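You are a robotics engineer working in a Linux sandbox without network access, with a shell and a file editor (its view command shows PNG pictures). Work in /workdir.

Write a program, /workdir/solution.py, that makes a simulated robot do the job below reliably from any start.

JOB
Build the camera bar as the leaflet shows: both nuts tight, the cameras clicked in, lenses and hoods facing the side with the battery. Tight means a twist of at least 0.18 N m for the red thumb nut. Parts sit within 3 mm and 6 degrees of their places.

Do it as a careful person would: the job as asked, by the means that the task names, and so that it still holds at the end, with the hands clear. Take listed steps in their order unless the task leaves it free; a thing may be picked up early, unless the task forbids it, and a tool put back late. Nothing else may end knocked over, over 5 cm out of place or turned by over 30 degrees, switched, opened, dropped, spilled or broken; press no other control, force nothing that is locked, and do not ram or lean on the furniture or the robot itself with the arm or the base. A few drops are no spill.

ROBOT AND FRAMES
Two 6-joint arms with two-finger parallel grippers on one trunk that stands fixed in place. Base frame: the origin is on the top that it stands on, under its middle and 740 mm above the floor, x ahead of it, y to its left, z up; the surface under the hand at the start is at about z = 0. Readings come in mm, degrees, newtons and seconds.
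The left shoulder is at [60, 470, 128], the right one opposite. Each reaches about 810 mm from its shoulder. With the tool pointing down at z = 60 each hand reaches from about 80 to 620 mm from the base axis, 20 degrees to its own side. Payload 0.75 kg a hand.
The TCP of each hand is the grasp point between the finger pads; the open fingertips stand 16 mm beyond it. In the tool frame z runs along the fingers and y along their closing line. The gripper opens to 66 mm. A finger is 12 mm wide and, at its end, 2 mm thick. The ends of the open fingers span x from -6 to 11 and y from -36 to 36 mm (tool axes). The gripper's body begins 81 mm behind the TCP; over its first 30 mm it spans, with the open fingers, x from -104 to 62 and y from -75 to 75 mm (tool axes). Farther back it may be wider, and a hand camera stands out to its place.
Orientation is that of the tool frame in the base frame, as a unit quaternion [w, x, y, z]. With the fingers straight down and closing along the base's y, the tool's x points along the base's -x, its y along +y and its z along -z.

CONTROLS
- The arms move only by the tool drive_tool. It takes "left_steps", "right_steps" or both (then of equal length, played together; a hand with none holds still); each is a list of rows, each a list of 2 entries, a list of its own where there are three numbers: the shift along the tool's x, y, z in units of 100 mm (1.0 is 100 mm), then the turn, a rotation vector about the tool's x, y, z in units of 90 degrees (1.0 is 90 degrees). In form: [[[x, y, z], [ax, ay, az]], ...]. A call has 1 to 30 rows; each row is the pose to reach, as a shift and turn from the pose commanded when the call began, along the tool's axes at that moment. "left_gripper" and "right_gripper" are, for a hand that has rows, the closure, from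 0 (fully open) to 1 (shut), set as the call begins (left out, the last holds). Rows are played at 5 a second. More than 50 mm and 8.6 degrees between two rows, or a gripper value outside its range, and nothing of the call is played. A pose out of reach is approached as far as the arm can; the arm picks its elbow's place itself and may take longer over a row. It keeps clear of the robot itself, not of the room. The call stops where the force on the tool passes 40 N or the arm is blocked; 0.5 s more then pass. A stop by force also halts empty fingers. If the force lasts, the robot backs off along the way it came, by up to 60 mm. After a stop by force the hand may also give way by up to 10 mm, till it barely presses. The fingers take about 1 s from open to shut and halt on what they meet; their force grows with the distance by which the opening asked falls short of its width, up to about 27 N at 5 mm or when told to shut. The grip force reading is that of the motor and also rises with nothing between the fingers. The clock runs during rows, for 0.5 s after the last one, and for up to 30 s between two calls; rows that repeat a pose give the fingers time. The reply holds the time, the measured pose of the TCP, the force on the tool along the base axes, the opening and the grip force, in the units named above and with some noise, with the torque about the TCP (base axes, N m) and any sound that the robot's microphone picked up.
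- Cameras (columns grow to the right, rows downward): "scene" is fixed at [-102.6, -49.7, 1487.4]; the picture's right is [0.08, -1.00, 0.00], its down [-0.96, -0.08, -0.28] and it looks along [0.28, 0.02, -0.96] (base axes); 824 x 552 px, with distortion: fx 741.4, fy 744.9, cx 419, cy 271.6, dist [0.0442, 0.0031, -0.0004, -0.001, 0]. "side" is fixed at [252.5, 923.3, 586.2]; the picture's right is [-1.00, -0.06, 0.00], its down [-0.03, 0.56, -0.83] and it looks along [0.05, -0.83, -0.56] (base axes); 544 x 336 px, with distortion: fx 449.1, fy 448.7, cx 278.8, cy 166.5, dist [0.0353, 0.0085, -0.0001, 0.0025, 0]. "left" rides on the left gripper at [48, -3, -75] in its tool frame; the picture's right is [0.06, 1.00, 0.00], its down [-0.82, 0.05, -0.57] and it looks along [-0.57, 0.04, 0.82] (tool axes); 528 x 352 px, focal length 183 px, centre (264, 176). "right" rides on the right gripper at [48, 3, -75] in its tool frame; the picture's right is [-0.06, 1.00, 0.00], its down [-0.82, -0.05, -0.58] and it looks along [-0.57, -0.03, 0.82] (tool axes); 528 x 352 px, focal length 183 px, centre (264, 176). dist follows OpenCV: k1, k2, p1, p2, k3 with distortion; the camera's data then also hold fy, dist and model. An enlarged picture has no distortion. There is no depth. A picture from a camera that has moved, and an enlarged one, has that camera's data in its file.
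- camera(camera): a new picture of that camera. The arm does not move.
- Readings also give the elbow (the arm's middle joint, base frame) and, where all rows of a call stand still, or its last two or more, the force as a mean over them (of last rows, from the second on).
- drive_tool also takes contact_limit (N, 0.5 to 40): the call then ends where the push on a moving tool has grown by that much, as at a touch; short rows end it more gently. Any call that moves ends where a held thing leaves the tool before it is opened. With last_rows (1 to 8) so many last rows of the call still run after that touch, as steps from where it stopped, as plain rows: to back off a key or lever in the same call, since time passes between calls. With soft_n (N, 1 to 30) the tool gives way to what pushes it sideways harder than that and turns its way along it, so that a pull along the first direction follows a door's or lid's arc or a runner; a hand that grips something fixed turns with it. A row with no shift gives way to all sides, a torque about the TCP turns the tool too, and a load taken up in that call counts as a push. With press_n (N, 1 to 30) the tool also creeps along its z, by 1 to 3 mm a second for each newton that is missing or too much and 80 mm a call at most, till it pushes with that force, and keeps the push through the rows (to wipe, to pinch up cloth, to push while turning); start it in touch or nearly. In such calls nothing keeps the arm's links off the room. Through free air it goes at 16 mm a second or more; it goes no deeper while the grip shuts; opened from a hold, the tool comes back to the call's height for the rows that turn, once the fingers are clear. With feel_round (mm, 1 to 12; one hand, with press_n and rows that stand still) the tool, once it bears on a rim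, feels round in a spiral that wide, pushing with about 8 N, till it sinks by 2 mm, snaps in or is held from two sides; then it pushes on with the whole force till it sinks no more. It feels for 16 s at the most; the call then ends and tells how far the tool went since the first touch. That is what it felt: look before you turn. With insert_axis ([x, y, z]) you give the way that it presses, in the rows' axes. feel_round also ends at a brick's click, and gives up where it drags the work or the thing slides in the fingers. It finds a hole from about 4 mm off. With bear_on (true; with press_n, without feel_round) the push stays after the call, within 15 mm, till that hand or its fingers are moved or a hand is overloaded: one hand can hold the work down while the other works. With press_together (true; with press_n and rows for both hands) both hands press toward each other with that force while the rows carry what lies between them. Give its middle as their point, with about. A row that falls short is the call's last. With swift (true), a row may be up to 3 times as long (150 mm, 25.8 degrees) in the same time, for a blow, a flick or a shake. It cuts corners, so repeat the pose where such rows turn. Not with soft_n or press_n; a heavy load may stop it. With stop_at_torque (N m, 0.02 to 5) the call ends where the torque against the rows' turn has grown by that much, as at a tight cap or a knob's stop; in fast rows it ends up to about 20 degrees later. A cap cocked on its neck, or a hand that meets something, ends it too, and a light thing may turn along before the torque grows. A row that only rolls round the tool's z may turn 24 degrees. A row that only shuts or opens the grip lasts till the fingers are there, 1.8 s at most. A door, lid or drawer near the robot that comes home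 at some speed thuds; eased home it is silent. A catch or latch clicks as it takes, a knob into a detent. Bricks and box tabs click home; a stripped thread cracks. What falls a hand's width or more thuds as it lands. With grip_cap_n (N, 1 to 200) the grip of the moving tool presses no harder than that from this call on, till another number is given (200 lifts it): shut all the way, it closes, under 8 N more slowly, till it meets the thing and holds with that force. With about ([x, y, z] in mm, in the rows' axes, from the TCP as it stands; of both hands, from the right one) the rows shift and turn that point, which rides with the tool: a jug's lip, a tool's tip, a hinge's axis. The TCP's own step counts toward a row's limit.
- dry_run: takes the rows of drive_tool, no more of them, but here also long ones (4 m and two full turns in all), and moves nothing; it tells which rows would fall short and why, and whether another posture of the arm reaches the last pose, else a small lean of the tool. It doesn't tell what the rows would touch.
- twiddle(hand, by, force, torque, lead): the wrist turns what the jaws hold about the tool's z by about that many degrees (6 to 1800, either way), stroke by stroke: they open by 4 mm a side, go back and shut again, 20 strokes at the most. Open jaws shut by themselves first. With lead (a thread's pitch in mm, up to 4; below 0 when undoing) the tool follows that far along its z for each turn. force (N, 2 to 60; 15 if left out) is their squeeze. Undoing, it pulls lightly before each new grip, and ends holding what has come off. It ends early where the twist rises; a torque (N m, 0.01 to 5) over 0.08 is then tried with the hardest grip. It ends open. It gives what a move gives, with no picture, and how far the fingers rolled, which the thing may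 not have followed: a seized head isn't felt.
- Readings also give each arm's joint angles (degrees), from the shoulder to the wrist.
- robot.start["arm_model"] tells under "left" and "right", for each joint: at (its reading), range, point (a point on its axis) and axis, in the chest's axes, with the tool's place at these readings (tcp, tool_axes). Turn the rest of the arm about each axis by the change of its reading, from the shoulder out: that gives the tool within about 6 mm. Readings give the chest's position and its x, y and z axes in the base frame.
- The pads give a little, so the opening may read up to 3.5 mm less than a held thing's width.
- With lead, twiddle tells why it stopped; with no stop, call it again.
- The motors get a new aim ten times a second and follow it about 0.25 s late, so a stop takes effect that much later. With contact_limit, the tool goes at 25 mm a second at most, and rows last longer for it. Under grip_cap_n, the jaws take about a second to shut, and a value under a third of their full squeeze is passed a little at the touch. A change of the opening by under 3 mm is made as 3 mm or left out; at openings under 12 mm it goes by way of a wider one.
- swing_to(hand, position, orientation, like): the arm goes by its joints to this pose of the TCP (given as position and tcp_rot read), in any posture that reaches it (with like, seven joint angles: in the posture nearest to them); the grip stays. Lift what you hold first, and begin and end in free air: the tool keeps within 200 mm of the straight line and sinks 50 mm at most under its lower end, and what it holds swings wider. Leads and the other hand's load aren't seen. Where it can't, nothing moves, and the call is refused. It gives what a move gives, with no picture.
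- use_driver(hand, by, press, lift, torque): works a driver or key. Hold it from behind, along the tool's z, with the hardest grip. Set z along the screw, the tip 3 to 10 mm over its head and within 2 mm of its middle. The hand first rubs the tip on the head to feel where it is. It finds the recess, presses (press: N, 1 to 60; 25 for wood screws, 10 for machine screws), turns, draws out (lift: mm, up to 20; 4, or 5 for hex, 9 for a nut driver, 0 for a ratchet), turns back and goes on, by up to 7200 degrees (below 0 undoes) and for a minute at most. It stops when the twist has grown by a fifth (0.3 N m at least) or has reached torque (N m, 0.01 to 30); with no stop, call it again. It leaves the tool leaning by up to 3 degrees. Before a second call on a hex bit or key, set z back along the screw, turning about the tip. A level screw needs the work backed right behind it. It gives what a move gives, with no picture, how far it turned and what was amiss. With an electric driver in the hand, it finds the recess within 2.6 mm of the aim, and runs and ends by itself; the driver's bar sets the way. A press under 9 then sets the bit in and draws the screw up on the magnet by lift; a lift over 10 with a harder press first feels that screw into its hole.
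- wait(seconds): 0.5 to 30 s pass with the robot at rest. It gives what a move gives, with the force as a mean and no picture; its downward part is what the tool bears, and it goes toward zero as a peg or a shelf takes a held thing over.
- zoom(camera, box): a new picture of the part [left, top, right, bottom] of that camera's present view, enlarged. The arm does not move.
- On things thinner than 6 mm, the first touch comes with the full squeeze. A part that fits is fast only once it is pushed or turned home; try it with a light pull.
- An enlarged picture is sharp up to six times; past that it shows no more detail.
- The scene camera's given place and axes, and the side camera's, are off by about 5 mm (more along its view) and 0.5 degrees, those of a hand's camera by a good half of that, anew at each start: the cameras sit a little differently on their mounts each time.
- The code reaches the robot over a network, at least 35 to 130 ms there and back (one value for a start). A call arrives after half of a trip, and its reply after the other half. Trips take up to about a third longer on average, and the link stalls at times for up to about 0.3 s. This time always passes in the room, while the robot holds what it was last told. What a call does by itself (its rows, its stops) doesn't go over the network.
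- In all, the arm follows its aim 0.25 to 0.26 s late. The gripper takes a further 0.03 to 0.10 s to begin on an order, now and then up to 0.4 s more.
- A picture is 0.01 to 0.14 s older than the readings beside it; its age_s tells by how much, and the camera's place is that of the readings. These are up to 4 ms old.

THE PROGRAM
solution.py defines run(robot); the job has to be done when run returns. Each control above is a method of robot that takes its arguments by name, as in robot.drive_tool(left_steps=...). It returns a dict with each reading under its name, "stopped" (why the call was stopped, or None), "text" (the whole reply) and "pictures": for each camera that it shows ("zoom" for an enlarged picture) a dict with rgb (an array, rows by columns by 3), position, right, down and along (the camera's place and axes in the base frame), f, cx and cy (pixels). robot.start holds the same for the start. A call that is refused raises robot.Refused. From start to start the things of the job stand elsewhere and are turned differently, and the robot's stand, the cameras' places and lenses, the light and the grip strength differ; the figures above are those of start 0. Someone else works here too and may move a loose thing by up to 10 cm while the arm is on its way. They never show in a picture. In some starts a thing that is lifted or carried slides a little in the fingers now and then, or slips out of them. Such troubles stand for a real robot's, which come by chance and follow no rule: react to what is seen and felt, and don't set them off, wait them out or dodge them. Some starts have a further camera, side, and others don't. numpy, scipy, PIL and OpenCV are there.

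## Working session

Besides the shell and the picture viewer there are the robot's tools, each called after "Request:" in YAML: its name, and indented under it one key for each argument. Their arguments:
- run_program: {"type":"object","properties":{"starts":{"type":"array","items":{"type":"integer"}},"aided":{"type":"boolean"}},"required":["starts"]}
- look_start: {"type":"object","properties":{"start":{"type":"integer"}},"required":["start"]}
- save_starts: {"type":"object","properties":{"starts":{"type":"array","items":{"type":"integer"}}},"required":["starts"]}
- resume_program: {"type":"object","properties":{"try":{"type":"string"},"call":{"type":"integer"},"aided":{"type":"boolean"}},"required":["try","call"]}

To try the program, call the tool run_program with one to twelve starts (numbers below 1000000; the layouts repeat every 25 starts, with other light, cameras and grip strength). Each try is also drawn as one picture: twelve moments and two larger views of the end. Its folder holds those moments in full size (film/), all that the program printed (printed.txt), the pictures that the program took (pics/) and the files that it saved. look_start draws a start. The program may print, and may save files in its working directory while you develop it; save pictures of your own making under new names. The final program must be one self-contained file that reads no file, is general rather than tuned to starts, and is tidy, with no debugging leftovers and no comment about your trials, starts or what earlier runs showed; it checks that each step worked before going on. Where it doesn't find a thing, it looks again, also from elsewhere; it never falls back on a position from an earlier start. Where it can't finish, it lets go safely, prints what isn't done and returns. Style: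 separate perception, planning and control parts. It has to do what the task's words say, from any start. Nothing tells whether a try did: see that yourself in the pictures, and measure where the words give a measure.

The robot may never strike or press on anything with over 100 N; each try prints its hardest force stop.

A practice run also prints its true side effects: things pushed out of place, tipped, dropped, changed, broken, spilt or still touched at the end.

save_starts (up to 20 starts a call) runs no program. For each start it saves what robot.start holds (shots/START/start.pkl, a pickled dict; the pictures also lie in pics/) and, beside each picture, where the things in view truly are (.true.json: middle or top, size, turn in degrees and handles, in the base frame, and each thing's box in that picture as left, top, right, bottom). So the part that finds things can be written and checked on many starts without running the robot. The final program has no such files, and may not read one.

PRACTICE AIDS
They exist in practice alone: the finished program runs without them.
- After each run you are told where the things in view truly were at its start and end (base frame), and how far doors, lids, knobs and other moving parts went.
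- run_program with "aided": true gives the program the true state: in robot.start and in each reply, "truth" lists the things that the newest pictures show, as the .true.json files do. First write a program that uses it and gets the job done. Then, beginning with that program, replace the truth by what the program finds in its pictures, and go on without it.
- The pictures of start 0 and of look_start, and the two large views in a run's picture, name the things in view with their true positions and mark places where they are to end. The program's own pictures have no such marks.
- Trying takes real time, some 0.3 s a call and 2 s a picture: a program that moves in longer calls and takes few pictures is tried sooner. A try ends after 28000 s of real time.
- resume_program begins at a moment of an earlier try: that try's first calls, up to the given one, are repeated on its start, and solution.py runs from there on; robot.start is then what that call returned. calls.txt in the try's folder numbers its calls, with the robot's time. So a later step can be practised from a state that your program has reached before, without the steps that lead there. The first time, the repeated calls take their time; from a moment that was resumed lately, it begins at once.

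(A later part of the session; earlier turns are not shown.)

```bash
cd /workdir && cat src/e_survey.py src/f_world.py
```

```text
# ======================================================================================
# PERCEPTION: finding things anywhere on the table
# ======================================================================================

def joined(tiles):
    """One picture from enlarged pictures of a camera that has not moved."""
    focal = tiles[0]["f"]
    corners = np.array([(np.array([(0, 0), tile["rgb"].shape[1::-1]]) - (tile["cx"], tile["cy"])) * focal / tile["f"]
                        for tile in tiles])
    low = corners[:, 0].min(axis=0)
    size = tuple(np.ceil(corners[:, 1].max(axis=0) - low).astype(int))
    total = np.zeros(size[::-1] + (4,), np.float32)
    for tile, corner in zip(tiles, corners[:, 0]):
        scale = focal / tile["f"]
        ramp = np.minimum.outer(*(np.minimum(np.arange(n), np.arange(n)[::-1]) for n in tile["rgb"].shape[:2]))
        layers = (np.dstack([tile["rgb"], np.ones(ramp.shape)]) * ramp[..., None]).astype(np.float32)
        total += cv2.warpAffine(layers, np.column_stack([np.eye(2) * scale, corner - low + (scale - 1) / 2]), size)
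    return dict(tiles[0], rgb=total[..., :3] / np.maximum(total[..., 3:], 1e-6), cx=-low[0], cy=-low[1])


def table_grid(step, z=0.0):
    """Points all over the table's top, or over it."""
    x, y = np.meshgrid(np.arange(-30, 730, step), np.arange(-660, 660, step), indexing="ij")
    return np.dstack([x, y, np.full(x.shape, z)])


class Plan:
    """What a view shows on one level, as if seen from straight above."""

    def __init__(self, view, step, z):
        self.points = table_grid(step, z)
        self.pixels, depth = view.project(self.points)
        self.known = view.inside(self.pixels) & (depth > 0)
        self.image = view.sample(self.pixels, cv2.GaussianBlur(view.image, (0, 0), 0.3 * step))


class Survey:
    """Finds things in one view by their outlines and colours; the wooden top tells what is grey in its light."""

    WOOD, DAYLIGHT = np.array([0.15, -0.44, 0.0]), np.array([-0.6, 0.8])
    ABOVE = View({"rgb": np.zeros((400, 400, 3)), "f": 1e4, "cx": 200, "cy": 200,
                  "right": X, "down": -Y, "along": -Z, "position": (0, 0, 1e4)})

    def __init__(self, view, level_at, doubted=()):
        self.view, self.level_at, self.doubted = copy.copy(view), level_at, doubted
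        self.free = np.ones(view.size[::-1], np.float32)
        for shape, pose in view.blockers:
            self.free[view.silhouette(shape, pose, 2)] = 0
        plan = Plan(view, 10.0, 0.0)
        top = tints(plan.image[plan.known])
        top = top[top[:, 2] > 3.0]
        self.grey = np.median(top[top[:, 1] < np.percentile(top[:, 1], 35)], axis=0) - self.WOOD

    def take(self, kind, pose):
        """Leaves what this thing covers out of further searches."""
        if kind is not TRAY:
            self.view.blockers = self.view.blockers + [(kind.shape, pose)]
            self.free[self.view.silhouette(kind.shape, pose, 2)] = 0

    def likeness(self, image, kind):
        """How well each pixel has a kind's hue, and its lightness."""
        red, blue, spread, _ = COLOURS[kind.colour]
        tint = tints(image) - self.grey
        off = tint[..., :2] - (red, blue)
        if red == 0:
            off -= np.clip(off @ self.DAYLIGHT, 0, 0.2)[..., None] * self.DAYLIGHT
        hue = np.exp(-0.5 * (off ** 2).sum(axis=-1) / spread ** 2)
        return hue.astype(np.float32), tint[..., 2].astype(np.float32)

    def candidates(self, kind, rest, count):
        """The poses at which the top of a kind that lies in some way suits the view best."""
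        lying = kind.rests[rest]
        size = np.abs(lying[:3, :3]) @ kind.size
        outline = Contour(self.ABOVE, kind.shape, lying, spacing=np.clip(size[:2].max() / 10, 4, 14))
        points = apply(lying, outline.points)
        step, height = 2.0 if size.max() < 150 else 3.5, np.median(points[:, 2])
        plan = Plan(self.view, step, height + 2)
        layers = np.pad(EdgeMap(plan.image, 1).layers[:, 1:-1, 1:-1], ((0, 0), (70, 70), (70, 70)))
        hue, light = self.likeness(plan.image, kind)
        colour = 0.8 * hue + np.float32({"white": 0.25, "metal": 0.25, "dark": -0.1}.get(kind.colour, 0)) * light
        rows, columns = hue.shape
        offsets = np.indices((2 * int(np.hypot(*size[:2]) / 2 / step) + 9,) * 2).transpose(1, 2, 0)
        offsets = (offsets - offsets.mean()) * step
        best, best_yaw = np.full(hue.shape, -1.0), np.zeros(hue.shape)
        period = 360 if kind is FOOT else 90 if abs(size[0] - size[1]) < 1 else 180
        for yaw in np.arange(0, period, np.clip(600 / size[:2].max(), 3, 15)):
            spin = turn(2, yaw)[:2, :2]
            normals = (outline.normal * (1, -1)) @ spin.T
            directions = np.round(np.arctan2(normals[:, 0], normals[:, 1]) * 8 / np.pi).astype(int) % 8
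            total = np.zeros(hue.shape, np.float32)
            for (row, column), layer, weight in zip((points[:, :2] @ spin.T / step).round().astype(int) + 70,
                                                    directions, outline.weight / outline.weight.sum()):
                total += np.float32(weight) * layers[layer, row:row + rows, column:column + columns]
            outside = (np.abs(offsets @ spin) - size[:2] / 2).max(axis=-1)
            within, ring = outside < -1, (outside > 1) & (outside < 4 * step)
            kernel = (within / within.sum() - ring / ring.sum()).astype(np.float32)
            total += cv2.filter2D(colour, -1, kernel)
            best_yaw[total > best] = yaw
            best = np.maximum(best, total)
        best = np.where(plan.known, (best + 0.3 * cv2.blur(hue, (9, 9))) * self.view.sample(plan.pixels, self.free), 0)
        found = []
        while len(found) < count and best.max() > 0.35:
            row, column = np.unravel_index(best.argmax(), best.shape)
            level = self.level_at(plan.points[row, column]) if kind in PARTS else 0.0
            x, y, _ = self.view.on_level(plan.pixels[row, column], level + height)
            found.append(kind.resting(rest, x, y, level, best_yaw[row, column]))
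            cv2.circle(best, (int(column), int(row)), int(0.6 * size[:2].min() / step) + 5, 0.0, -1)
        return found

    def examine(self, kind, pose):
        """A mark for a kind near a pose (None if that place is hidden), and the pose that earns it."""
        scale = np.linalg.norm(kind.size)
        view = self.view.around(apply(pose, kind.middle), 0.6 * scale + 30, 0.45 + scale / 400)
        fit = Fit([view], kind.shape, pose, np.diag([6, 6, 0.2, 0.05, 0.05, 6]) ** 2, reaches=(7, 4, 2.5))
        free = self.view.sample(self.view.project(view.on_level(np.indices(view.size).T, 0.0))[0], self.free) > 0.9
        body = kind.shape if kind is not UPRIGHT else Shape().block((-10, -10, 99), (10, 10, 100))
        whole = view.silhouette(body, fit.pose, -1)
        ring = view.silhouette(body, fit.pose, 9) & ~view.silhouette(body, fit.pose, 2) & free
        if (whole & free).sum() <= 0.4 * whole.sum() or not ring.any():
            return None, pose
        hue, light = self.likeness(view.image, kind)
        stands_out = np.median(light[whole & free]) - np.median(light[ring]) - COLOURS[kind.colour][3]
        hue, hue_around = hue[whole & free].mean(), hue[ring].mean()
        mark = fit.score * min(hue / 0.45, 1) * np.clip(1 + 1.5 * stands_out, 0, 1) + 0.3 * (hue - hue_around)
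        return mark + (0.2 if kind in (NUT, TRAY) else 0.12 if kind is UPRIGHT else 0.0), fit.pose

    def marked(self, kind, count, rests):
        """Marks and poses for a kind that lies in one of these ways, the best first."""
        marked = []
        for rest in rests:
            for pose in self.candidates(kind, rest, count + 5):
                middle = apply(pose, kind.middle)
                turned = shift(*middle) @ turn(2, 180) @ shift(*-middle) @ pose
                marked += [self.examine(kind, guess) for guess in ([pose, turned] if kind in (FOOT, HOOD) else [pose])]
        marked = [(mark - 0.1 * self.letdowns(kind, pose), pose) for mark, pose in marked if mark is not None]
        return sorted(marked, key=lambda entry: -entry[0])

    def letdowns(self, kind, pose):
        """How often a thing of this kind was expected to lie in this way at this place, and did not."""
        return sum(thing.kind is kind and np.linalg.norm(thing.middle - apply(pose, kind.middle)) < 10
                   and thing.pose[2, :3] @ pose[2, :3] > 0.9 for thing in self.doubted)

    def find(self, wanted, any_way=False):
        """(kind, pose) pairs for up to so many things of each wanted kind; the clearest are taken first."""
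        found, marked = [], {}
        for least, kind in itertools.product((0.92, 0.76), wanted):
            missing = wanted[kind] - sum(other is kind for other, _ in found)
            if missing > 0 and kind not in marked:
                marked[kind] = self.marked(kind, missing, list(kind.rests)[:None if any_way else kind.usual])
            for mark, pose in marked.get(kind, ()):
                if mark > least and missing > 0 and all(
                        kind.boxes.at(pose).clearance(other.boxes.at(at)) > -3 for other, at in found):
                    found.append((kind, pose))
                    log("  found", kind.name, round(mark, 2), apply(pose, kind.middle), pose[2, :3].round())  # DEV
                    self.take(kind, pose)
                    missing -= 1
        return found

    def leaflet(self):
        """The pose of the leaflet, which leans back and faces the robot; if unsure, as near as it could stand."""
        view = self.view.around(np.array([560.0, 0, 100]), 520, 2.8)
        fit = Fit.anywhere(view, LEAFLET.shape, shift(500), np.diag([50, 70, 4, 0.3, 0.5, 2]) ** 2, count=8)
        log("  leaflet", fit.score, fit.pose[:3, 3])  # DEV
        if fit.score < 0.55:
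            return shift(460)
        self.take(LEAFLET, fit.pose)
        return fit.pose


# ======================================================================================
# PLANNING: what stands where
# ======================================================================================

class Thing:
    """A thing that lies flat on a level, or askew if that is None.

    votes tell how well each of its kind's lookalikes suits what has been seen.
    """

    def __init__(self, kind, pose, level):
        self.kind, self.pose, self.level = kind, pose, level
        self.votes = np.zeros(len(kind.lookalikes))

    @property
    def middle(self):
        return apply(self.pose, self.kind.middle)

    @property
    def options(self):
        """The lookalikes that it may still be."""
        return [k for k, votes in enumerate(self.votes) if votes > self.votes.max() - 1.0]

    @property
    def levelled(self):
        return self.pose if self.level is None else self.kind.levelled(self.pose, self.level)

    def vote(self, votes):
        """Takes in votes, and takes the thing to be turned as the best lookalike; tells that turn."""
        alikes, votes = self.kind.lookalikes, self.votes + votes
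        best, votes = alikes[votes.argmax()], np.maximum(votes - votes.max(), -2.5)
        self.pose = self.pose @ best
        self.votes = np.array([votes[np.argmin([np.abs(best @ a - b).max() for b in alikes])] for a in alikes])
        return best


class World:
    """The things that have been found, the build's steps, and the room that the robot must keep out of.

    doubted holds things that were not there when a hand came, and shunned the (hand, pose) pairs that led to mishaps.
    """

    TABLE = Boxes.between(((-400, -900, -100), (1100, 900, 0)))
    UNKNOWN = Boxes.between(((0, -400, 0), (700, 400, 120)), ((200, -600, 0), (700, 600, 120)))
    MAST = Boxes.between(((-52, -52, 0), (52, 52, 45)), ((-300, -32, 0), (32, 32, 900)))

    def __init__(self, kinematics):
        self.kinematics, self.steps, self.side = kinematics, leaflet_steps(), 610.0
        self.clear()

    def clear(self):
        self.things, self.doubted, self.shunned, self.surveyed = [], [], [], False

    def of(self, *kinds):
        return [thing for thing in self.things if thing.kind in kinds]

    def add(self, kind, pose):
        """Notes a thing; as it stands on the table, the room beside the table begins only beyond it."""
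        self.things.append(Thing(kind, pose, self.level_at(apply(pose, kind.middle)) if kind in PARTS + [HOLDER] else 0.0))
        self.side = max(self.side, -self.things[-1].middle[1] + 55)
        return self.things[-1]

    def forget(self, thing):
        self.things.remove(thing)
        self.doubted.append(thing)

    @property
    def foot(self):
        return self.of(FOOT)[0]

    @property
    def built(self):
        return [self.foot] + [step.thing for step in self.steps if step.thing]

    @property
    def next_step(self):
        return next((step for step in self.steps if not step.fast), None)

    def loose(self, *kinds):
        return [thing for thing in self.of(*kinds) if thing not in self.built]

    @staticmethod
    def move(things, pose):
        """Moves the first of some things to a pose, and the others with it."""
        change = pose @ np.linalg.inv(things[0].pose)
        for thing in things:
            thing.pose = change @ thing.pose

    @staticmethod
    def shape_of(things):
        """Some things as one shape, in the frame of the first."""
        shape = Shape()
        for thing in things:
            shape.add(thing.kind.shape, inverse(things[0].pose) @ thing.pose)
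        return shape

    def place_of(self, step):
        """Where a step's part goes, given how the parts that carry it sit."""
        nominal = self.foot.pose @ step.place
        places = [c.kind.alike(c.thing.pose, self.foot.pose @ c.place) @ inverse(c.place) @ step.place for c in step.carriers]
        if step.kind is RAIL:
            a, b = (apply(c.thing.pose, (0, 0, 126)) for c in step.carriers)
            return shift(*(a + b) / 2 - 26 * Z) @ turn(2, np.degrees(np.arctan2(*(b - a)[1::-1])))
        if step.kind is NUT:
            return frame(nominal[:3, :3], places[0][:3, 3])
        return places[0] if places else nominal

    def gate_of(self, step):
        """The shift from a step's place to where the hand comes down."""
        return shift(*-step.gate * self.foot.pose[:3, 1])

    def level_at(self, point):
        on_tray = any((np.abs(apply(inverse(tray.pose), point)[:2]) < (138, 143)).all() for tray in self.of(TRAY))
        return TRAY_FLOOR if on_tray else 0.0

    def near(self, point, distance):
        return [thing for thing in self.things
                if np.linalg.norm(thing.middle - point) < distance + np.linalg.norm(thing.kind.size) / 2]

    def shapes_near(self, point, *without):
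        """The (shape, pose) pairs that may hide what is at a point."""
        return [(thing.kind.shape, thing.pose) for thing in self.near(point, 150) if thing not in without]

    def obstacles(self, *without):
        wall = Boxes.between(((-400, -self.side - 200, 0), (1100, -self.side, 1200)), ((780, -900, 0), (1100, 900, 1200)))
        return Boxes.join(self.TABLE, self.MAST, wall, *(() if self.surveyed else (self.UNKNOWN,)),
                          *(thing.kind.boxes.at(thing.pose) for thing in self.things if thing not in without))
```

```bash
cd /workdir && cat src/g_planner.py src/h_vantage.py
```

```text
# ======================================================================================
# PLANNING: ways through the room
# ======================================================================================

class Router:
    """Plans one arm's ways among fixed boxes, with the boxes that ride on its tool."""

    def __init__(self, kinematics, in_hand, obstacles):
        self.kinematics, self.in_hand = kinematics, in_hand
        self.obstacles, self.base = obstacles, kinematics.base()

    def clearance(self, joints, enough=30.0):
        body = self.kinematics.body(joints, self.in_hand)
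        hand = Boxes(body.poses[..., 4:, :, :], body.halves[4:])
        return np.minimum(body.clearance(self.obstacles, enough), hand.clearance(self.base, enough))

    @staticmethod
    def stride(a, b):
        """About how far the hand's farthest corner moves between joint angles, in mm."""
        return np.linalg.norm((a - b) * (9, 9, 7, 4, 4, 2), axis=-1)

    def route(self, start, goal):
        """Joint angles from the start to the goal, with straight stretches between them, or None."""
        for clear in (24.0, 13.0, 6.0):
            way = self._route(start, goal, clear)
            if way is not None:
                return way
        return None

    def _route(self, start, goal, clear):
        """A way that keeps so many mm clear; near its two ends it may be as tight as they are."""
        ends = np.array([start, goal])
        tools, tight = self.kinematics.forward(ends), self.clearance(ends)

        def free(a, b):
            joints = np.linspace(a, b, int(self.stride(a, b) / 14) + 2)
            away = np.linalg.norm(self.kinematics.forward(joints)[:, None, :3, 3] - tools[:, :3, 3], axis=-1)
            needed = np.minimum((np.minimum(tight, clear) - 1.5 + 0.25 * np.maximum(away - 45, 0)).min(axis=1), clear)
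            return (self.clearance(joints) >= needed).all()

        if free(start, goal):
            return ends
        random = np.random.default_rng(0)
        exits = [shift(*far * way) @ tool for tool in tools for far in (45, 85, 145) for way in
                 (Z, -tool[:3, 2], *(turn(2, yaw_of(tool @ turn(2, 90)) + angle)[:3, 0] + 0.05 * Z for angle in range(0, 360, 45)))]
        lifted = [end - (0, up, bend, 0, -0.5 * (up + bend), 0) for end in ends for up in (8, 18, 32) for bend in (-15, 0, 20)]
        nodes = np.vstack([self.kinematics.solve(np.array(exits)), lifted])
        for spread in (0, 20) if clear < 10 else (0,):
            nodes = np.vstack([nodes, nodes[random.integers(len(nodes), size=3 * spread)] + random.normal(0, spread, (3 * spread, 6))])
            nodes = nodes[self.kinematics.room(nodes) > -2]
            nodes = nodes[self.clearance(nodes) > min(tight.min() - 1, clear)]
            way = self._search(np.vstack([ends, nodes]), free)
            if way is not None:
                return way
        return None

    def _search(self, nodes, free):
        """The shortest way from the first node to the second whose stretches prove free."""
        lengths, proven = self.stride(nodes[:, None], nodes) + 60.0, set()
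        for _ in range(200):
            before = dijkstra(lengths, indices=1, return_predecessors=True)[1]
            if before[0] < 0:
                return None
            way = [0]
            while way[-1] != 1:
                way.append(before[way[-1]])
            for a, b in sorted(set(zip(way, way[1:])) - proven, key=lambda pair: lengths[pair]):
                if not free(nodes[a], nodes[b]):
                    lengths[a, b] = lengths[b, a] = 0.0
                    break
                proven.add((a, b))
            else:
                return nodes[way]
        return None


# ======================================================================================
# PLANNING: grasps, and where to set a part down to grasp it anew
# ======================================================================================

PINCH = 9.0 * Z

# For each kind: the axis along which the fingers close, its width there, and the points to pinch, best first.
GRIPS = {
    UPRIGHT: [(1, 20.0, [(0, 0, 78), (0, 0, 58)])],
    RAIL: [(1, 36.0, [(0, 0, 9.5), (0, 0, 11), (0, 0, 12.5), (0, 0, 13.5)])],
    NUT: [(1, 25.5, [(0, 0, 10), (0, 0, 12), (0, 0, 5)])],
    CRADLE: [(1, 34.8, [(0, 0, 11), (0, 0, 14), (0, 0, 7), (14, 0, 11)]), (0, 58.8, [(0, 0, 13), (0, 0, 10), (0, 0, 7)])],
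    CAMERA: [(0, 52.0, [(0, 0, 42), (0, 0, 31), (0, 0, 20)]), (1, 28.0, [(0, 0, 44), (0, 0, 31), (0, 0, 18)])],
    HOOD: [(0, 58.8, [(0, 4, 15), (0, 4, 11)])],
    BATTERY: [(1, 28.0, [(x, 0, 50) for x in (0, 5, 10, 15, 20)] + [(0, 0, 32), (0, 0, 14)])],
    RECORDER: [(1, 50.0, [(0, 0, 20), (0, 0, 22.5), (0, 0, 8)])],
}


class Grasp:
    """A pose of the tool in a part's frame, with the part's width between the fingers."""

    def __init__(self, pose, width, cost=0.0):
        self.pose, self.width, self.cost = pose, width, cost
        self.opening = min(width + 9.0, 66.0)


def grasps_of(kind):
    angles = sorted({(a + b) % 360 for a in (0, 90, 180, 270) for b in (0, 5, 10, 15, 22, 30, 38, 45, 52, 60, 68, 75, 80, 85)})
    grasps = []
    for order, (axis, width, points) in enumerate(GRIPS[kind]):
        for (rank, point), angle, flip in itertools.product(enumerate(points), angles, (0, 180)):
            pose = shift(*point) @ turn(2, 0 if axis else 90) @ turn(1, angle) @ turn(2, flip) @ shift(*-PINCH)
            grasps.append(Grasp(pose, width, 0.4 * order + 0.25 * rank))
    return grasps


class Transfer:
    """One carry: the hand takes the part, seen as lying at start, with a grasp and sets it down at end."""

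    def __init__(self, hand, grasp, start, end, last, cost):
        self.hand, self.grasp, self.start, self.end, self.last, self.cost = hand, grasp, start, end, last, cost


class Station:
    """A pose at which a part is taken or set down, with the cost of each hand and grasp there.

    rise is how far the part is lifted there, back how far the open hand draws back, tilt how far it may lean,
    and gate a shift by which the lifted part comes in.
    """

    RISE = 34.0

    def __init__(self, planner, pose, rise=RISE, back=42.0, tilt=62.0, weight=1.0, gate=np.eye(4)):
        self.planner, self.rise, self.back, self.gate, self.checked = planner, rise, back, gate, False
        self.poses = pose @ np.array(planner.kind.symmetries)
        self.tools = self.poses[:, None] @ planner.poses
        self.costs = np.full((len(HANDS),) + self.tools.shape[:2], np.inf)
        lean = np.degrees(np.arccos(np.clip(-self.tools[..., 2, 2], -1, 1)))
        usable = (lean <= tilt) & (np.abs(self.tools[..., 2, 1]) < 0.6)
        tools = self.tools[usable]
        lever = apply(pose, planner.kind.middle) - tools[:, :3, 3] - tools[:, :3, :3] @ PINCH
        cost = weight * (lean[usable] / 35) ** 2 + np.linalg.norm(lever[:, :2], axis=1) / 25
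        for index, hand in enumerate(HANDS):
            kinematics = planner.world.kinematics[hand]
            room = kinematics.room(kinematics.solve(self.key_poses(tools)))
            self.costs[index][usable] = np.where(room.min(axis=0) > 1.5, cost + np.maximum(1 - room[0] / 22, 0) ** 2 * 1.5, np.inf)
        for hand, tool in planner.world.shunned:
            self.costs[HANDS.index(hand)] += np.clip(1.2 - self.distances(tool) / 30, 0, 1.2)

    def distances(self, tool):
        """How far each grasp's tool is from a pose, a degree counting for about as much as a mm."""
        return np.linalg.norm((self.tools - tool)[..., :3, :] * (50, 50, 50, 1), axis=(-2, -1))

    def key_poses(self, tools):
        keys = [tools, tools @ shift(z=-self.back), shift(z=self.rise) @ tools]
        return np.array(keys + [self.gate @ key for key in keys[1:] if self.gate[:3, 3].any()])

    def check(self):
        """Rules out the grasps with which the robot would touch something there."""
        self.checked, planner = True, self.planner
        part = planner.kind.boxes.at(self.poses[0])
        for (index, hand), opening in itertools.product(enumerate(HANDS), set(planner.openings)):
            which = np.isfinite(self.costs[index]) & (planner.openings == opening)
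            if not which.any():
                continue
            tools, fingers = self.tools[which], gripper_boxes(opening)
            router = Router(planner.world.kinematics[hand], fingers, planner.obstacles[hand])
            keys = self.key_poses(tools)
            between = np.concatenate([keys, [tools @ shift(z=-self.back / 2), shift(z=self.rise / 2) @ tools]])
            free = (router.clearance(router.kinematics.solve(between)).min(axis=0) > 1.0) & (fingers.at(tools).clearance(part) > 2.0)
            roomy = fingers.grown(np.array([4, 4, -1])).at(tools).clearance(planner.obstacles[hand][1:])
            self.costs[index][which] += np.where(free, np.clip(-roomy / 4, 0, 1), np.inf)

    def favour(self, hand, tool):
        """Makes all grasps dearer but those of this hand with the tool near this pose."""
        self.costs += 1.5
        self.costs[HANDS.index(hand)] -= np.clip(1.5 - self.distances(tool) / 12, 0, 1.5)

    @property
    def best(self):
        """The cost of each hand and grasp with the best of the part's symmetries."""
        return self.costs.min(axis=1).ravel()


class GraspPlanner:
    """Finds the cheapest chain of carries that brings a part to its place."""

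    REGRASP = 3.0

    def __init__(self, world, thing, parked, held=None):
        self.world, self.thing, self.kind, self.held = world, thing, thing.kind, held
        self.grasps = ([held[1]] if held else []) + grasps_of(thing.kind)
        self.poses = np.array([grasp.pose for grasp in self.grasps])
        self.openings = np.array([grasp.opening for grasp in self.grasps])
        self.own = np.tile([grasp.cost for grasp in self.grasps], len(HANDS))
        self.obstacles = {hand: Boxes.join(world.obstacles(thing), parked[hand]) for hand in HANDS}
        self.relays = None

    def plan(self, goal, relays, near=None):
        """The first carry of the best chain to the goal, or None; near is a hand and a pose that it had better keep."""
        if self.held:
            start, first = None, np.full(len(self.own), np.inf)
            first[HANDS.index(self.held[0]) * len(self.grasps)] = 0.0
        else:
            start = Station(self, self.thing.pose)
            start.check()
            if near:
                start.favour(*near)
            first = start.best
        if not goal.checked:
            goal.check()
        stations = self.free_stations() if relays else []
        while True:
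            values, chain = goal.best + self.own, []
            costs = np.array([station.best for station in stations]).reshape(-1, len(values))
            if self.held:
                fresh = np.tile(np.where(np.arange(len(self.grasps)) == 0, np.inf, 0.0), len(HANDS))
            else:
                fresh = 0.0
            for _ in range(3 if len(stations) else 0):
                onward = costs + values + fresh
                via = costs + onward.min(axis=1, keepdims=True) + self.REGRASP + self.own
                chain.insert(0, (via.min(axis=0) < values, via.argmin(axis=0), onward.argmin(axis=1)))
                values = np.minimum(values, via.min(axis=0))
            choice = int(np.argmin(first + values))
            if not np.isfinite(first[choice] + values[choice]):
                return None
            used, link = [], choice
            for better, station, onward in chain:
                if better[link]:
                    used.append(stations[station[link]])
                    link = onward[station[link]]
            if all(station.checked for station in used):
                break
            next(station for station in used if not station.checked).check()
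        hand, grasp = divmod(choice, len(self.grasps))
        start, end = (s and s.poses[s.costs[hand, :, grasp].argmin()] for s in (start, (used + [goal])[0]))
        return Transfer(HANDS[hand], self.grasps[grasp], start, end, not used, first[choice] + values[choice])

    def free_stations(self):
        """Stations at free spots of the table and the trays, for the ways in which the part stands well."""
        if self.relays is None:
            kind, world = self.kind, self.world
            fixed = Boxes.join(world.obstacles(self.thing)[1:], *(arm.base() for arm in world.kinematics.values()))
            spots = [(x, y, world.level_at((x, y, 0))) for x in range(90, 500, 20) for y in range(-440, 441, 20)]
            spots = np.array([shift(*spot) for spot in spots])
            on_pocket = world.foot.pose @ shift(-25, -30, 28)
            self.relays = [Station(self, on_pocket)] if kind is RAIL and kind.boxes.at(on_pocket).clearance(fixed) > -1 else []
            for rest in kind.rests.values():
                for lying in (rest @ alike for alike in kind.lookalikes if abs(alike[2, 2] - 1) > 1 or alike is kind.lookalikes[0]):
                    if not self.worth_resting(lying):
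                        continue
                    for yaw in range(0, max(360 // len(kind.symmetries), 1), 30):
                        poses = spots @ turn(2, yaw) @ lying
                        room = self.room_round(poses, fixed)
                        self.relays += [Station(self, poses[k]) for k in self.spread_out(spots, room)]
        return self.relays

    def worth_resting(self, lying):
        """Whether to set the part down in this way: upright or as it lies, or any way while it is far from upright."""
        up = self.thing.pose[2, :3]
        return lying[2, 2] > 0.9 or lying[2, :3] @ up > 0.9 or up[2] < -0.3 or self.kind is CAMERA and lying[2, 1] > 0.9

    def room_round(self, poses, fixed):
        """How much room there is beside the part at each of some poses on the floor."""
        boxes = self.kind.boxes.at(poses)
        above_floor = fixed[fixed.poses[:, 2, 3] + fixed.halves[:, 2] > TRAY_FLOOR + 1]
        return boxes.clearance(above_floor, 60.0)

    @staticmethod
    def spread_out(spots, room):
        """The roomiest spots near some points between and before the arms."""
        chosen = set()
        for point in ((200, 0), (170, -130), (170, 130), (330, -200), (330, 200), (380, -370), (380, 370)):
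            merit = np.where(room > 14, room - 0.25 * np.linalg.norm(spots[:, :2, 3] - point, axis=1), -np.inf)
            if np.isfinite(merit.max()):
                chosen.add(int(merit.argmax()))
        return chosen


# ======================================================================================
# PLANNING: where to look from
# ======================================================================================

def vantages(router, mount, point, distances, clear, slant=55):
    """Joint angles with which the hand's camera sees a point over its fingers, with so many mm of room."""
    random, count = np.random.default_rng(0), 1500
    angles = random.uniform((0, 180 - slant, 0), (360, 180, 360), (count, 3))
    sights = frame(Rotation.from_euler("ZYZ", angles, degrees=True).as_matrix(), point)
    sights[:, :3, 3] -= sights[:, :3, 2] * random.uniform(*distances, (count, 1))
    joints = router.kinematics.solve(sights @ turn(0, -17) @ inverse(mount))
    joints = joints[router.kinematics.room(joints) > 8]
    return joints[router.clearance(joints, clear + 1) > clear]


def showings(router, thing, grasp, view):
    """Joint angles with which a held thing turns the side with its spots to a fixed camera, high over the table."""
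    kinematics = router.kinematics
    joints = np.random.default_rng(0).uniform((-90, -40, 26, -100, 12, -160), (90, 25, 90, 100, 80, 160), (40000, 6))
    poses = kinematics.forward(joints) @ inverse(grasp.pose)
    middles, normals = poses[:, :3, 3], poses[:, :3, :3] @ thing.kind.spots[0, 1]
    facing = (unit(view.pose[:3, 3] - middles) * normals).sum(axis=1)
    good = (facing > 0.7) & (middles[:, 0] > 160) & (middles[:, 2] < 860) & view.inside(view.project(middles)[0], 70)
    joints, poses = joints[good], poses[good]
    free = router.clearance(joints) > 29
    joints, poses = joints[free][:150], poses[free][:150]
    hand = gripper_boxes(grasp.width)
    bare = [not kinematics.body(q, hand).shape().hides(view.pose[:3, 3], apply(pose, thing.kind.spots.sum(axis=1))).any()
            for q, pose in zip(joints, poses)]
    return joints[np.array(bare, bool)]


def nut_stroke(router, place):
    """Joint angles along a long clockwise stroke of the hand round a nut's place, with as little lean as will do."""
    best = np.zeros((0, 6))
    for lean in (0, 4, -4, 7, -7, 10, -10, 13, -13, 16, -16, 20, -20):
        hold = shift(z=11.5) @ turn(1, 180 + lean) @ shift(*-PINCH)
        tools = np.array([place @ turn(2, -angle) @ hold for angle in range(0, 720, 10)])
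        joints = router.kinematics.solve(np.array([tools, tools @ shift(z=-30)]))
        blocked = ((router.kinematics.room(joints) < 4) | (router.clearance(joints) < 0.5)).any(axis=0)
        ends = np.flatnonzero(np.r_[True, blocked, True])
        longest = np.diff(ends).argmax()
        best = max(best, joints[0, ends[longest]:ends[longest + 1] - 1], key=len)
        if len(best) > 11:
            break
    return best


class HoleSearch:
    """Where an opening is likely to be, round where it was seen, given the spots at which a part did not go in."""

    def __init__(self):
        self.spots = np.array(list(itertools.product(np.linspace(-4, 4, 21), repeat=2)))
        self.odds = np.exp(-0.5 * (self.spots ** 2).sum(axis=1) / 1.3 ** 2)

    def nearness(self, spot):
        return np.exp(-(np.linalg.norm(self.spots - spot, axis=-1) / 1.3) ** 4)

    def likeliest(self):
        return self.spots[(self.nearness(self.spots[:, None]) @ self.odds).argmax()]

    def rule_out(self, spot):
        self.odds *= 1 - 0.9 * self.nearness(spot)
```

```bash
cd /workdir && cat src/k_arm.py src/l_eyes.py
```

```text
# ======================================================================================
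# CONTROL: the robot and its arms
# ======================================================================================

class Link:
    """Calls the robot, keeps its latest readings and counts the clicks that it hears."""

    def __init__(self, robot):
        self.robot, self.reading, self.clicks = robot, robot.start, 0

    def call(self, control, **arguments):
        try:
            reply = getattr(self.robot, control)(**arguments)
        except self.robot.Refused as refusal:
            raise Mishap(f"{control} was refused ({refusal})") from refusal
        if "left_position" in reply:
            self.reading = reply
        self.clicks += any(sound in reply["text"].partition("heard:")[2] for sound in ("snap", "click"))
        note_call(control, arguments, reply)  # DEV
        return reply


class Arm:
    """Moves one arm to true poses, allowing for its joints' offsets, their sag and their friction."""

    OPEN = 66.0
    # By how much each joint's aim leads it while it moves down (first row) and up (second row) its scale.
    LAG = np.array([[-0.16, -2.55, -0.75, -0.12, -0.27, -0.2], [0.12, -0.17, 0.05, 0.15, 0.2, 0.14]])
    STILL = np.array([0.015, 0.05, 0.03, 0.05, 0.05, 0.1])

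    def __init__(self, hand, link, calibration):
        self.hand, self.link, self.calibration = hand, link, calibration
        self.nominal, self.kinematics = calibration.nominal[hand], calibration.kinematics[hand]
        self.mount = inverse(self.read_pose) @ View(link.reading["pictures"][hand]).read
        self.aim, self.lag, self.synced = self.read_pose, self.LAG.copy(), False
        self.thing, self.grasp = None, None

    def value(self, name):
        return self.link.reading[f"{self.hand}_{name}"]

    @property
    def read_joints(self):
        return self.nominal.joints(self.link.reading)

    @property
    def read_pose(self):
        return self.nominal.forward(self.read_joints)

    @property
    def joints(self):
        return self.read_joints + self.calibration.offsets(self.hand)

    @property
    def pose(self):
        return self.kinematics.forward(self.joints)

    @property
    def force(self):
        return np.array(self.value("wrist_force"))

    @property
    def opening(self):
        return self.grasp.width if self.thing else self.value("width")

    @property
    def holds(self):
        return self.value("width") > self.grasp.width - 5

    @property
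    def in_hand(self):
        """The boxes that ride on the tool."""
        boxes = gripper_boxes(self.opening)
        return Boxes.join(boxes, self.thing.kind.boxes.at(inverse(self.grasp.pose))) if self.thing else boxes

    @property
    def body(self):
        return Boxes.join(self.kinematics.body(self.joints, self.in_hand), self.kinematics.base())

    def play(self, poses, opening=None, **options):
        """Commands these poses, as they would be read, one to a row; tells why it stopped, if it did."""
        if opening is not None:
            options[self.hand + "_gripper"] = float(np.clip(1 - opening / self.OPEN, 0, 1))
        for first in range(0, len(poses), 30):
            batch = poses[first:first + 30]
            steps = [inverse(self.aim) @ pose for pose in batch]
            rows = [[(step[:3, 3] / 100).tolist(), (rotation_vector(step) / 90).tolist()] for step in steps]
            reply = self.link.call("drive_tool", **{self.hand + "_steps": rows}, **options)
            self.aim = batch[-1]
            if reply["stopped"]:
                self.aim, self.synced = self.read_pose, False
                return reply["stopped"]
        return None

    def rows(self, aims, pace):
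        """Poses through the aims for the joints, at most pace mm apart, with a gentle start and end."""
        fine = np.vstack([np.linspace(a, b, 20, endpoint=False) for a, b in zip(aims, aims[1:])] + [aims[-1]])
        poses = self.nominal.forward(fine)
        shifts = np.linalg.norm(np.diff(poses[:, :3, 3], axis=0), axis=1)
        turns = np.degrees(Rotation.from_matrix(poses[1:, :3, :3] @ poses[:-1, :3, :3].transpose(0, 2, 1)).magnitude())
        swings = np.abs(np.diff(fine, axis=0)).max(axis=1)
        efforts = np.max([shifts / pace, turns / min(7.5, pace / 4), swings / 10.0], axis=0)
        length = np.r_[0, np.cumsum(efforts + 1e-9)]
        count = int(np.ceil(length[-1]))
        strides = np.minimum(1, 0.4 * np.minimum(np.arange(count + 2) + 1, np.arange(count + 2)[::-1] + 1))
        marks = np.cumsum(strides) / strides.sum() * length[-1] if count > 1 else length[-1:]
        return list(self.nominal.forward(np.column_stack([np.interp(marks, length, column) for column in fine.T])))

    def follow(self, stretches, pace=40.0, opening=None, free=True, **options):
        """Goes through runs of true joint angles, slowing between the runs; each joint's aim leads by its lag."""
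        offsets, rows = self.calibration.offsets(self.hand), []
        here, aim = self.read_joints, self.nominal.solve(self.aim)
        for stretch in stretches:
            aims, before = [aim], here
            for there in np.atleast_2d(stretch) - offsets:
                lag, moving = np.where(there > here, self.lag[1], self.lag[0]), np.abs(there - here) > self.STILL
                aims += [np.where(moving, here + lag, aim), np.where(moving, there + lag, aim)]
                before, here, aim = here, np.where(moving, there, here), aims[-1]
            rows += self.rows(aims, pace)
        stopped = self.play(rows + rows[-1:] * 2, opening, **options)
        if free and not stopped and self.synced:
            self.learn_lag(here - before)
        return stopped

    def learn_lag(self, move):
        """Notes how far behind its aim each joint has come to rest after its last move."""
        lag = self.nominal.solve(self.aim) - self.read_joints
        note_lag(self.read_joints, move, lag)  # DEV
        for k in np.flatnonzero(np.abs(move) > self.STILL):
            way = int(move[k] > 0)
            learnt = self.lag[way, k] + 0.25 * (lag[k] - self.lag[way, k])
            self.lag[way, k] = np.clip(learnt, self.LAG[way, k] - 0.6, self.LAG[way, k] + 0.6)

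    def line(self, *targets, pace=14.0, **options):
        """Goes straight from one true pose to the next."""
        stretches = []
        for start, target in zip((self.pose,) + targets, targets):
            twist = twist_between(start, target)
            count = int(max(np.linalg.norm(twist[:3]) / 15, np.linalg.norm(twist[3:]) / 5)) + 1
            stretches.append(self.kinematics.solve(np.array([nudged(start, twist * (k + 1) / count) for k in range(count)])))
        return self.follow(stretches, pace, **options)

    def settle(self, target, point, within=0.6, slack=2.5, tries=6):
        """Corrects the hand till a point of it is right over where the target has it, up to slack mm off in height.

        Small misses are left to the waist and the wrist, which have far less friction than shoulder and elbow.
        """
        light, weights = [0, 3, 4, 5], np.array([1.0, 1.0, 0.1, 0.3, 0.3, 1.5])
        for _ in range(tries):
            here, goal = self.pose @ shift(*point), self.joints
            miss = twist_between(here, target @ shift(*point))
            log("   settle", miss)  # DEV
            if abs(miss[2]) > slack or np.hypot(*miss[3:5]) > 1.3:
                goal = self.kinematics.solve(target)
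            elif np.hypot(*miss[:2]) > within or abs(miss[5]) > within:
                jacobian = self.kinematics.jacobian(goal, point)[:, light] * weights[:, None]
                goal[light] += np.linalg.solve(jacobian.T @ jacobian + 0.02 * np.eye(4), jacobian.T @ (miss * weights))
            else:
                return
            if self.follow([goal], 14.0):
                raise Mishap("the hand met something")

    def grip(self, opening):
        """Opens or shuts the fingers where they are, and tells their opening."""
        self.play([self.aim] * 4, opening)
        return self.value("width")

    @property
    def resting_aim(self):
        """The aim that just bears the arm's weight where it is, so that its joints do not creep."""
        return self.nominal.forward(self.read_joints + self.lag.mean(axis=0))

    def rest(self):
        self.play([self.resting_aim])

    def sync(self):
        """In free air, gives the arm an aim that is exactly known."""
        if self.synced:
            return
        aim, self.synced = self.resting_aim, True
        quaternion = np.roll(Rotation.from_matrix(aim[:3, :3]).as_quat(), 1)
        with contextlib.suppress(Mishap):
            reply = self.link.call("swing_to", hand=self.hand, position=aim[:3, 3].tolist(),
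                                   orientation=quaternion.tolist(), like=list(self.value("joint angles")))
            self.aim = self.read_pose if reply["stopped"] else aim

    def press(self, *forces):
        """Pushes straight down with one force after the other, till something clicks, and eases off again.

        The robot moves the aim meanwhile, so it can only be estimated afterwards.
        """
        clicks, down = self.link.clicks, (self.pose[:3, :3].T @ -Z).tolist()
        for force in forces:
            if self.play([self.aim] * 8, press_n=force, insert_axis=down):
                return
            log("  pressed", force, self.pose[:3, 3], self.force)  # DEV
            if self.link.clicks > clicks:
                break
        if not self.play([self.aim] * 8, press_n=1, insert_axis=down):
            self.aim, self.synced = frame(self.aim[:3, :3], self.resting_aim[:3, 3]), False
        log("  eased", self.pose[:3, 3], self.force)  # DEV


# ======================================================================================
# CONTROL: the cameras, and the arms' ways through the room
# ======================================================================================

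class Eyes:
    """Takes pictures, and notes on each where its camera truly is and which of the robot's parts it shows."""

    MAST_FOOT = Boxes.between(((-50, -50, 0), (50, 50, 30))).shape()

    def __init__(self, link, calibration, arms):
        self.link, self.calibration, self.arms = link, calibration, arms
        self.lenses = {camera: View(link.reading["pictures"][camera]) for camera in HANDS + ("scene",)}

    def _noted(self, view, camera):
        view.camera = camera
        if camera in HANDS:
            arm = self.arms[camera]
            view.joints = arm.nominal.solve(view.read @ inverse(arm.mount))
            view.tool = arm.kinematics.forward(view.joints + self.calibration.offsets(camera))
            view.blockers = [(finger_shape(arm.opening), view.tool)]
        else:
            bodies = [boxes for arm in self.arms.values() for boxes in
                      (arm.kinematics.body(arm.joints, gripper_boxes(arm.opening)), arm.kinematics.base())]
            view.blockers = [(Boxes.join(*bodies).shape(), np.eye(4)), (self.MAST_FOOT, np.eye(4))]
        view.pose = self.calibration.camera(view)
        return view

    def outlook(self, camera):
        """A camera's present view, without a new picture."""
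        view = copy.copy(self.lenses[camera])
        if camera in HANDS:
            view.read = self.arms[camera].read_pose @ self.arms[camera].mount
        return self._noted(view, camera)

    def wide(self, camera):
        return self._noted(View(self.link.call("camera", camera=camera)["pictures"][camera]), camera)

    def _zoom(self, camera, corner, size):
        return self.link.call("zoom", camera=camera, box=[int(round(v)) for v in (*corner, *corner + size)])["pictures"]["zoom"]

    def close(self, camera, points, margin=12.0):
        """An enlarged view of some points and so many mm round them; finer than the shapes are known is of no use."""
        view = self.outlook(camera)
        pixels, depth = view.project(np.atleast_2d(points))
        pixels, per_mm = np.clip(pixels, 0, view.size), view.focal[0] / max(np.median(depth), 30.0)
        low, high = pixels.min(axis=0) - margin * per_mm, pixels.max(axis=0) + margin * per_mm
        size = view.size * min(max(((high - low) / view.size).max(), 0.2 * per_mm, 1 / 6), 0.9)
        return self._noted(View(self._zoom(camera, np.clip((low + high - size) / 2, 0, view.size - size), size)), camera)

    def table(self):
        """The scene camera's view of the whole table, joined from enlarged pictures."""
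        view = self.outlook("scene")
        pixels, depth = view.project(table_grid(20).reshape(-1, 3))
        pixels = pixels[view.inside(pixels)]
        zoom = np.clip(np.median(depth) / view.focal[0] / 0.7, 1.5, 4)
        size, low, high = view.size / zoom, pixels.min(axis=0), pixels.max(axis=0)
        counts = np.ceil((high - low - size) / (size - 100 / zoom)).astype(int) + 1
        corners = itertools.product(*(np.linspace(a, b, n) for a, b, n in zip(low, np.maximum(high - size, low), counts)))
        tiles = [self._zoom("scene", np.array(corner), size) for corner in corners
                 if (np.abs(pixels - corner - size / 2) < 0.45 * size).all(axis=1).any()]
        return self._noted(View(joined(tiles)), "scene")


class Mover:
    """Takes an arm through free air, with the other one drawn up out of its way."""

    PARKED = {"left": np.array([-8.0, -5, 35, 0, 30, 0]), "right": np.array([8.0, -5, 35, 0, 30, 0])}

    def __init__(self, world, arms):
        self.world, self.arms = world, arms
        self.margins = dict.fromkeys(HANDS, 25.0)

    def other(self, arm):
        return self.arms[HANDS[1 - HANDS.index(arm.hand)]]

    def nearest_first(self, point):
        return sorted(self.arms.values(), key=lambda arm: np.linalg.norm(arm.pose[:3, 3] - point))

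    def parked_bodies(self):
        """For each hand, the room that the other arm takes while it is parked."""
        others = {hand: self.other(arm) for hand, arm in self.arms.items()}
        return {hand: Boxes.join(arm.kinematics.body(self.PARKED[arm.hand], gripper_boxes(arm.OPEN)), arm.kinematics.base())
                for hand, arm in others.items()}

    def router(self, arm, opening=None):
        in_hand = arm.in_hand if opening is None else gripper_boxes(opening)
        obstacles = Boxes.join(self.world.obstacles(arm.thing), self.other(arm).body)
        return Router(arm.kinematics, in_hand.grown(self.margins[arm.hand]), obstacles)

    def travel(self, arm, joints, opening=None):
        """Goes to the joint angles; False if no way is found."""
        way = self.router(arm, opening).route(arm.joints, joints)
        log("  travel", arm.hand, joints.round(), None if way is None else len(way))  # DEV
        if way is None:
            return False
        arm.sync()
        stopped = arm.follow(way[1:], opening=opening)
        if arm.thing:
            arm.thing.pose = arm.pose @ inverse(arm.grasp.pose)
        if stopped:
            raise Mishap(f"the {arm.hand} arm was stopped on its way ({stopped})")
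        return True

    def park(self, arm):
        if np.abs(arm.joints - self.PARKED[arm.hand]).max() > 9 and not self.travel(arm, self.PARKED[arm.hand]):
            raise Mishap(f"the {arm.hand} arm finds no way out")

    def go(self, arm, joints, opening=None):
        self.park(self.other(arm))
        return self.travel(arm, joints, opening)

    def go_near(self, arm, choices, costs=0.0):
        """Goes to the nearest of some rows of joint angles that can be reached; tells its index, or None."""
        for index in np.argsort(Router.stride(choices, arm.joints) + costs)[:5]:
            if self.go(arm, choices[index]):
                return index
        return None
```

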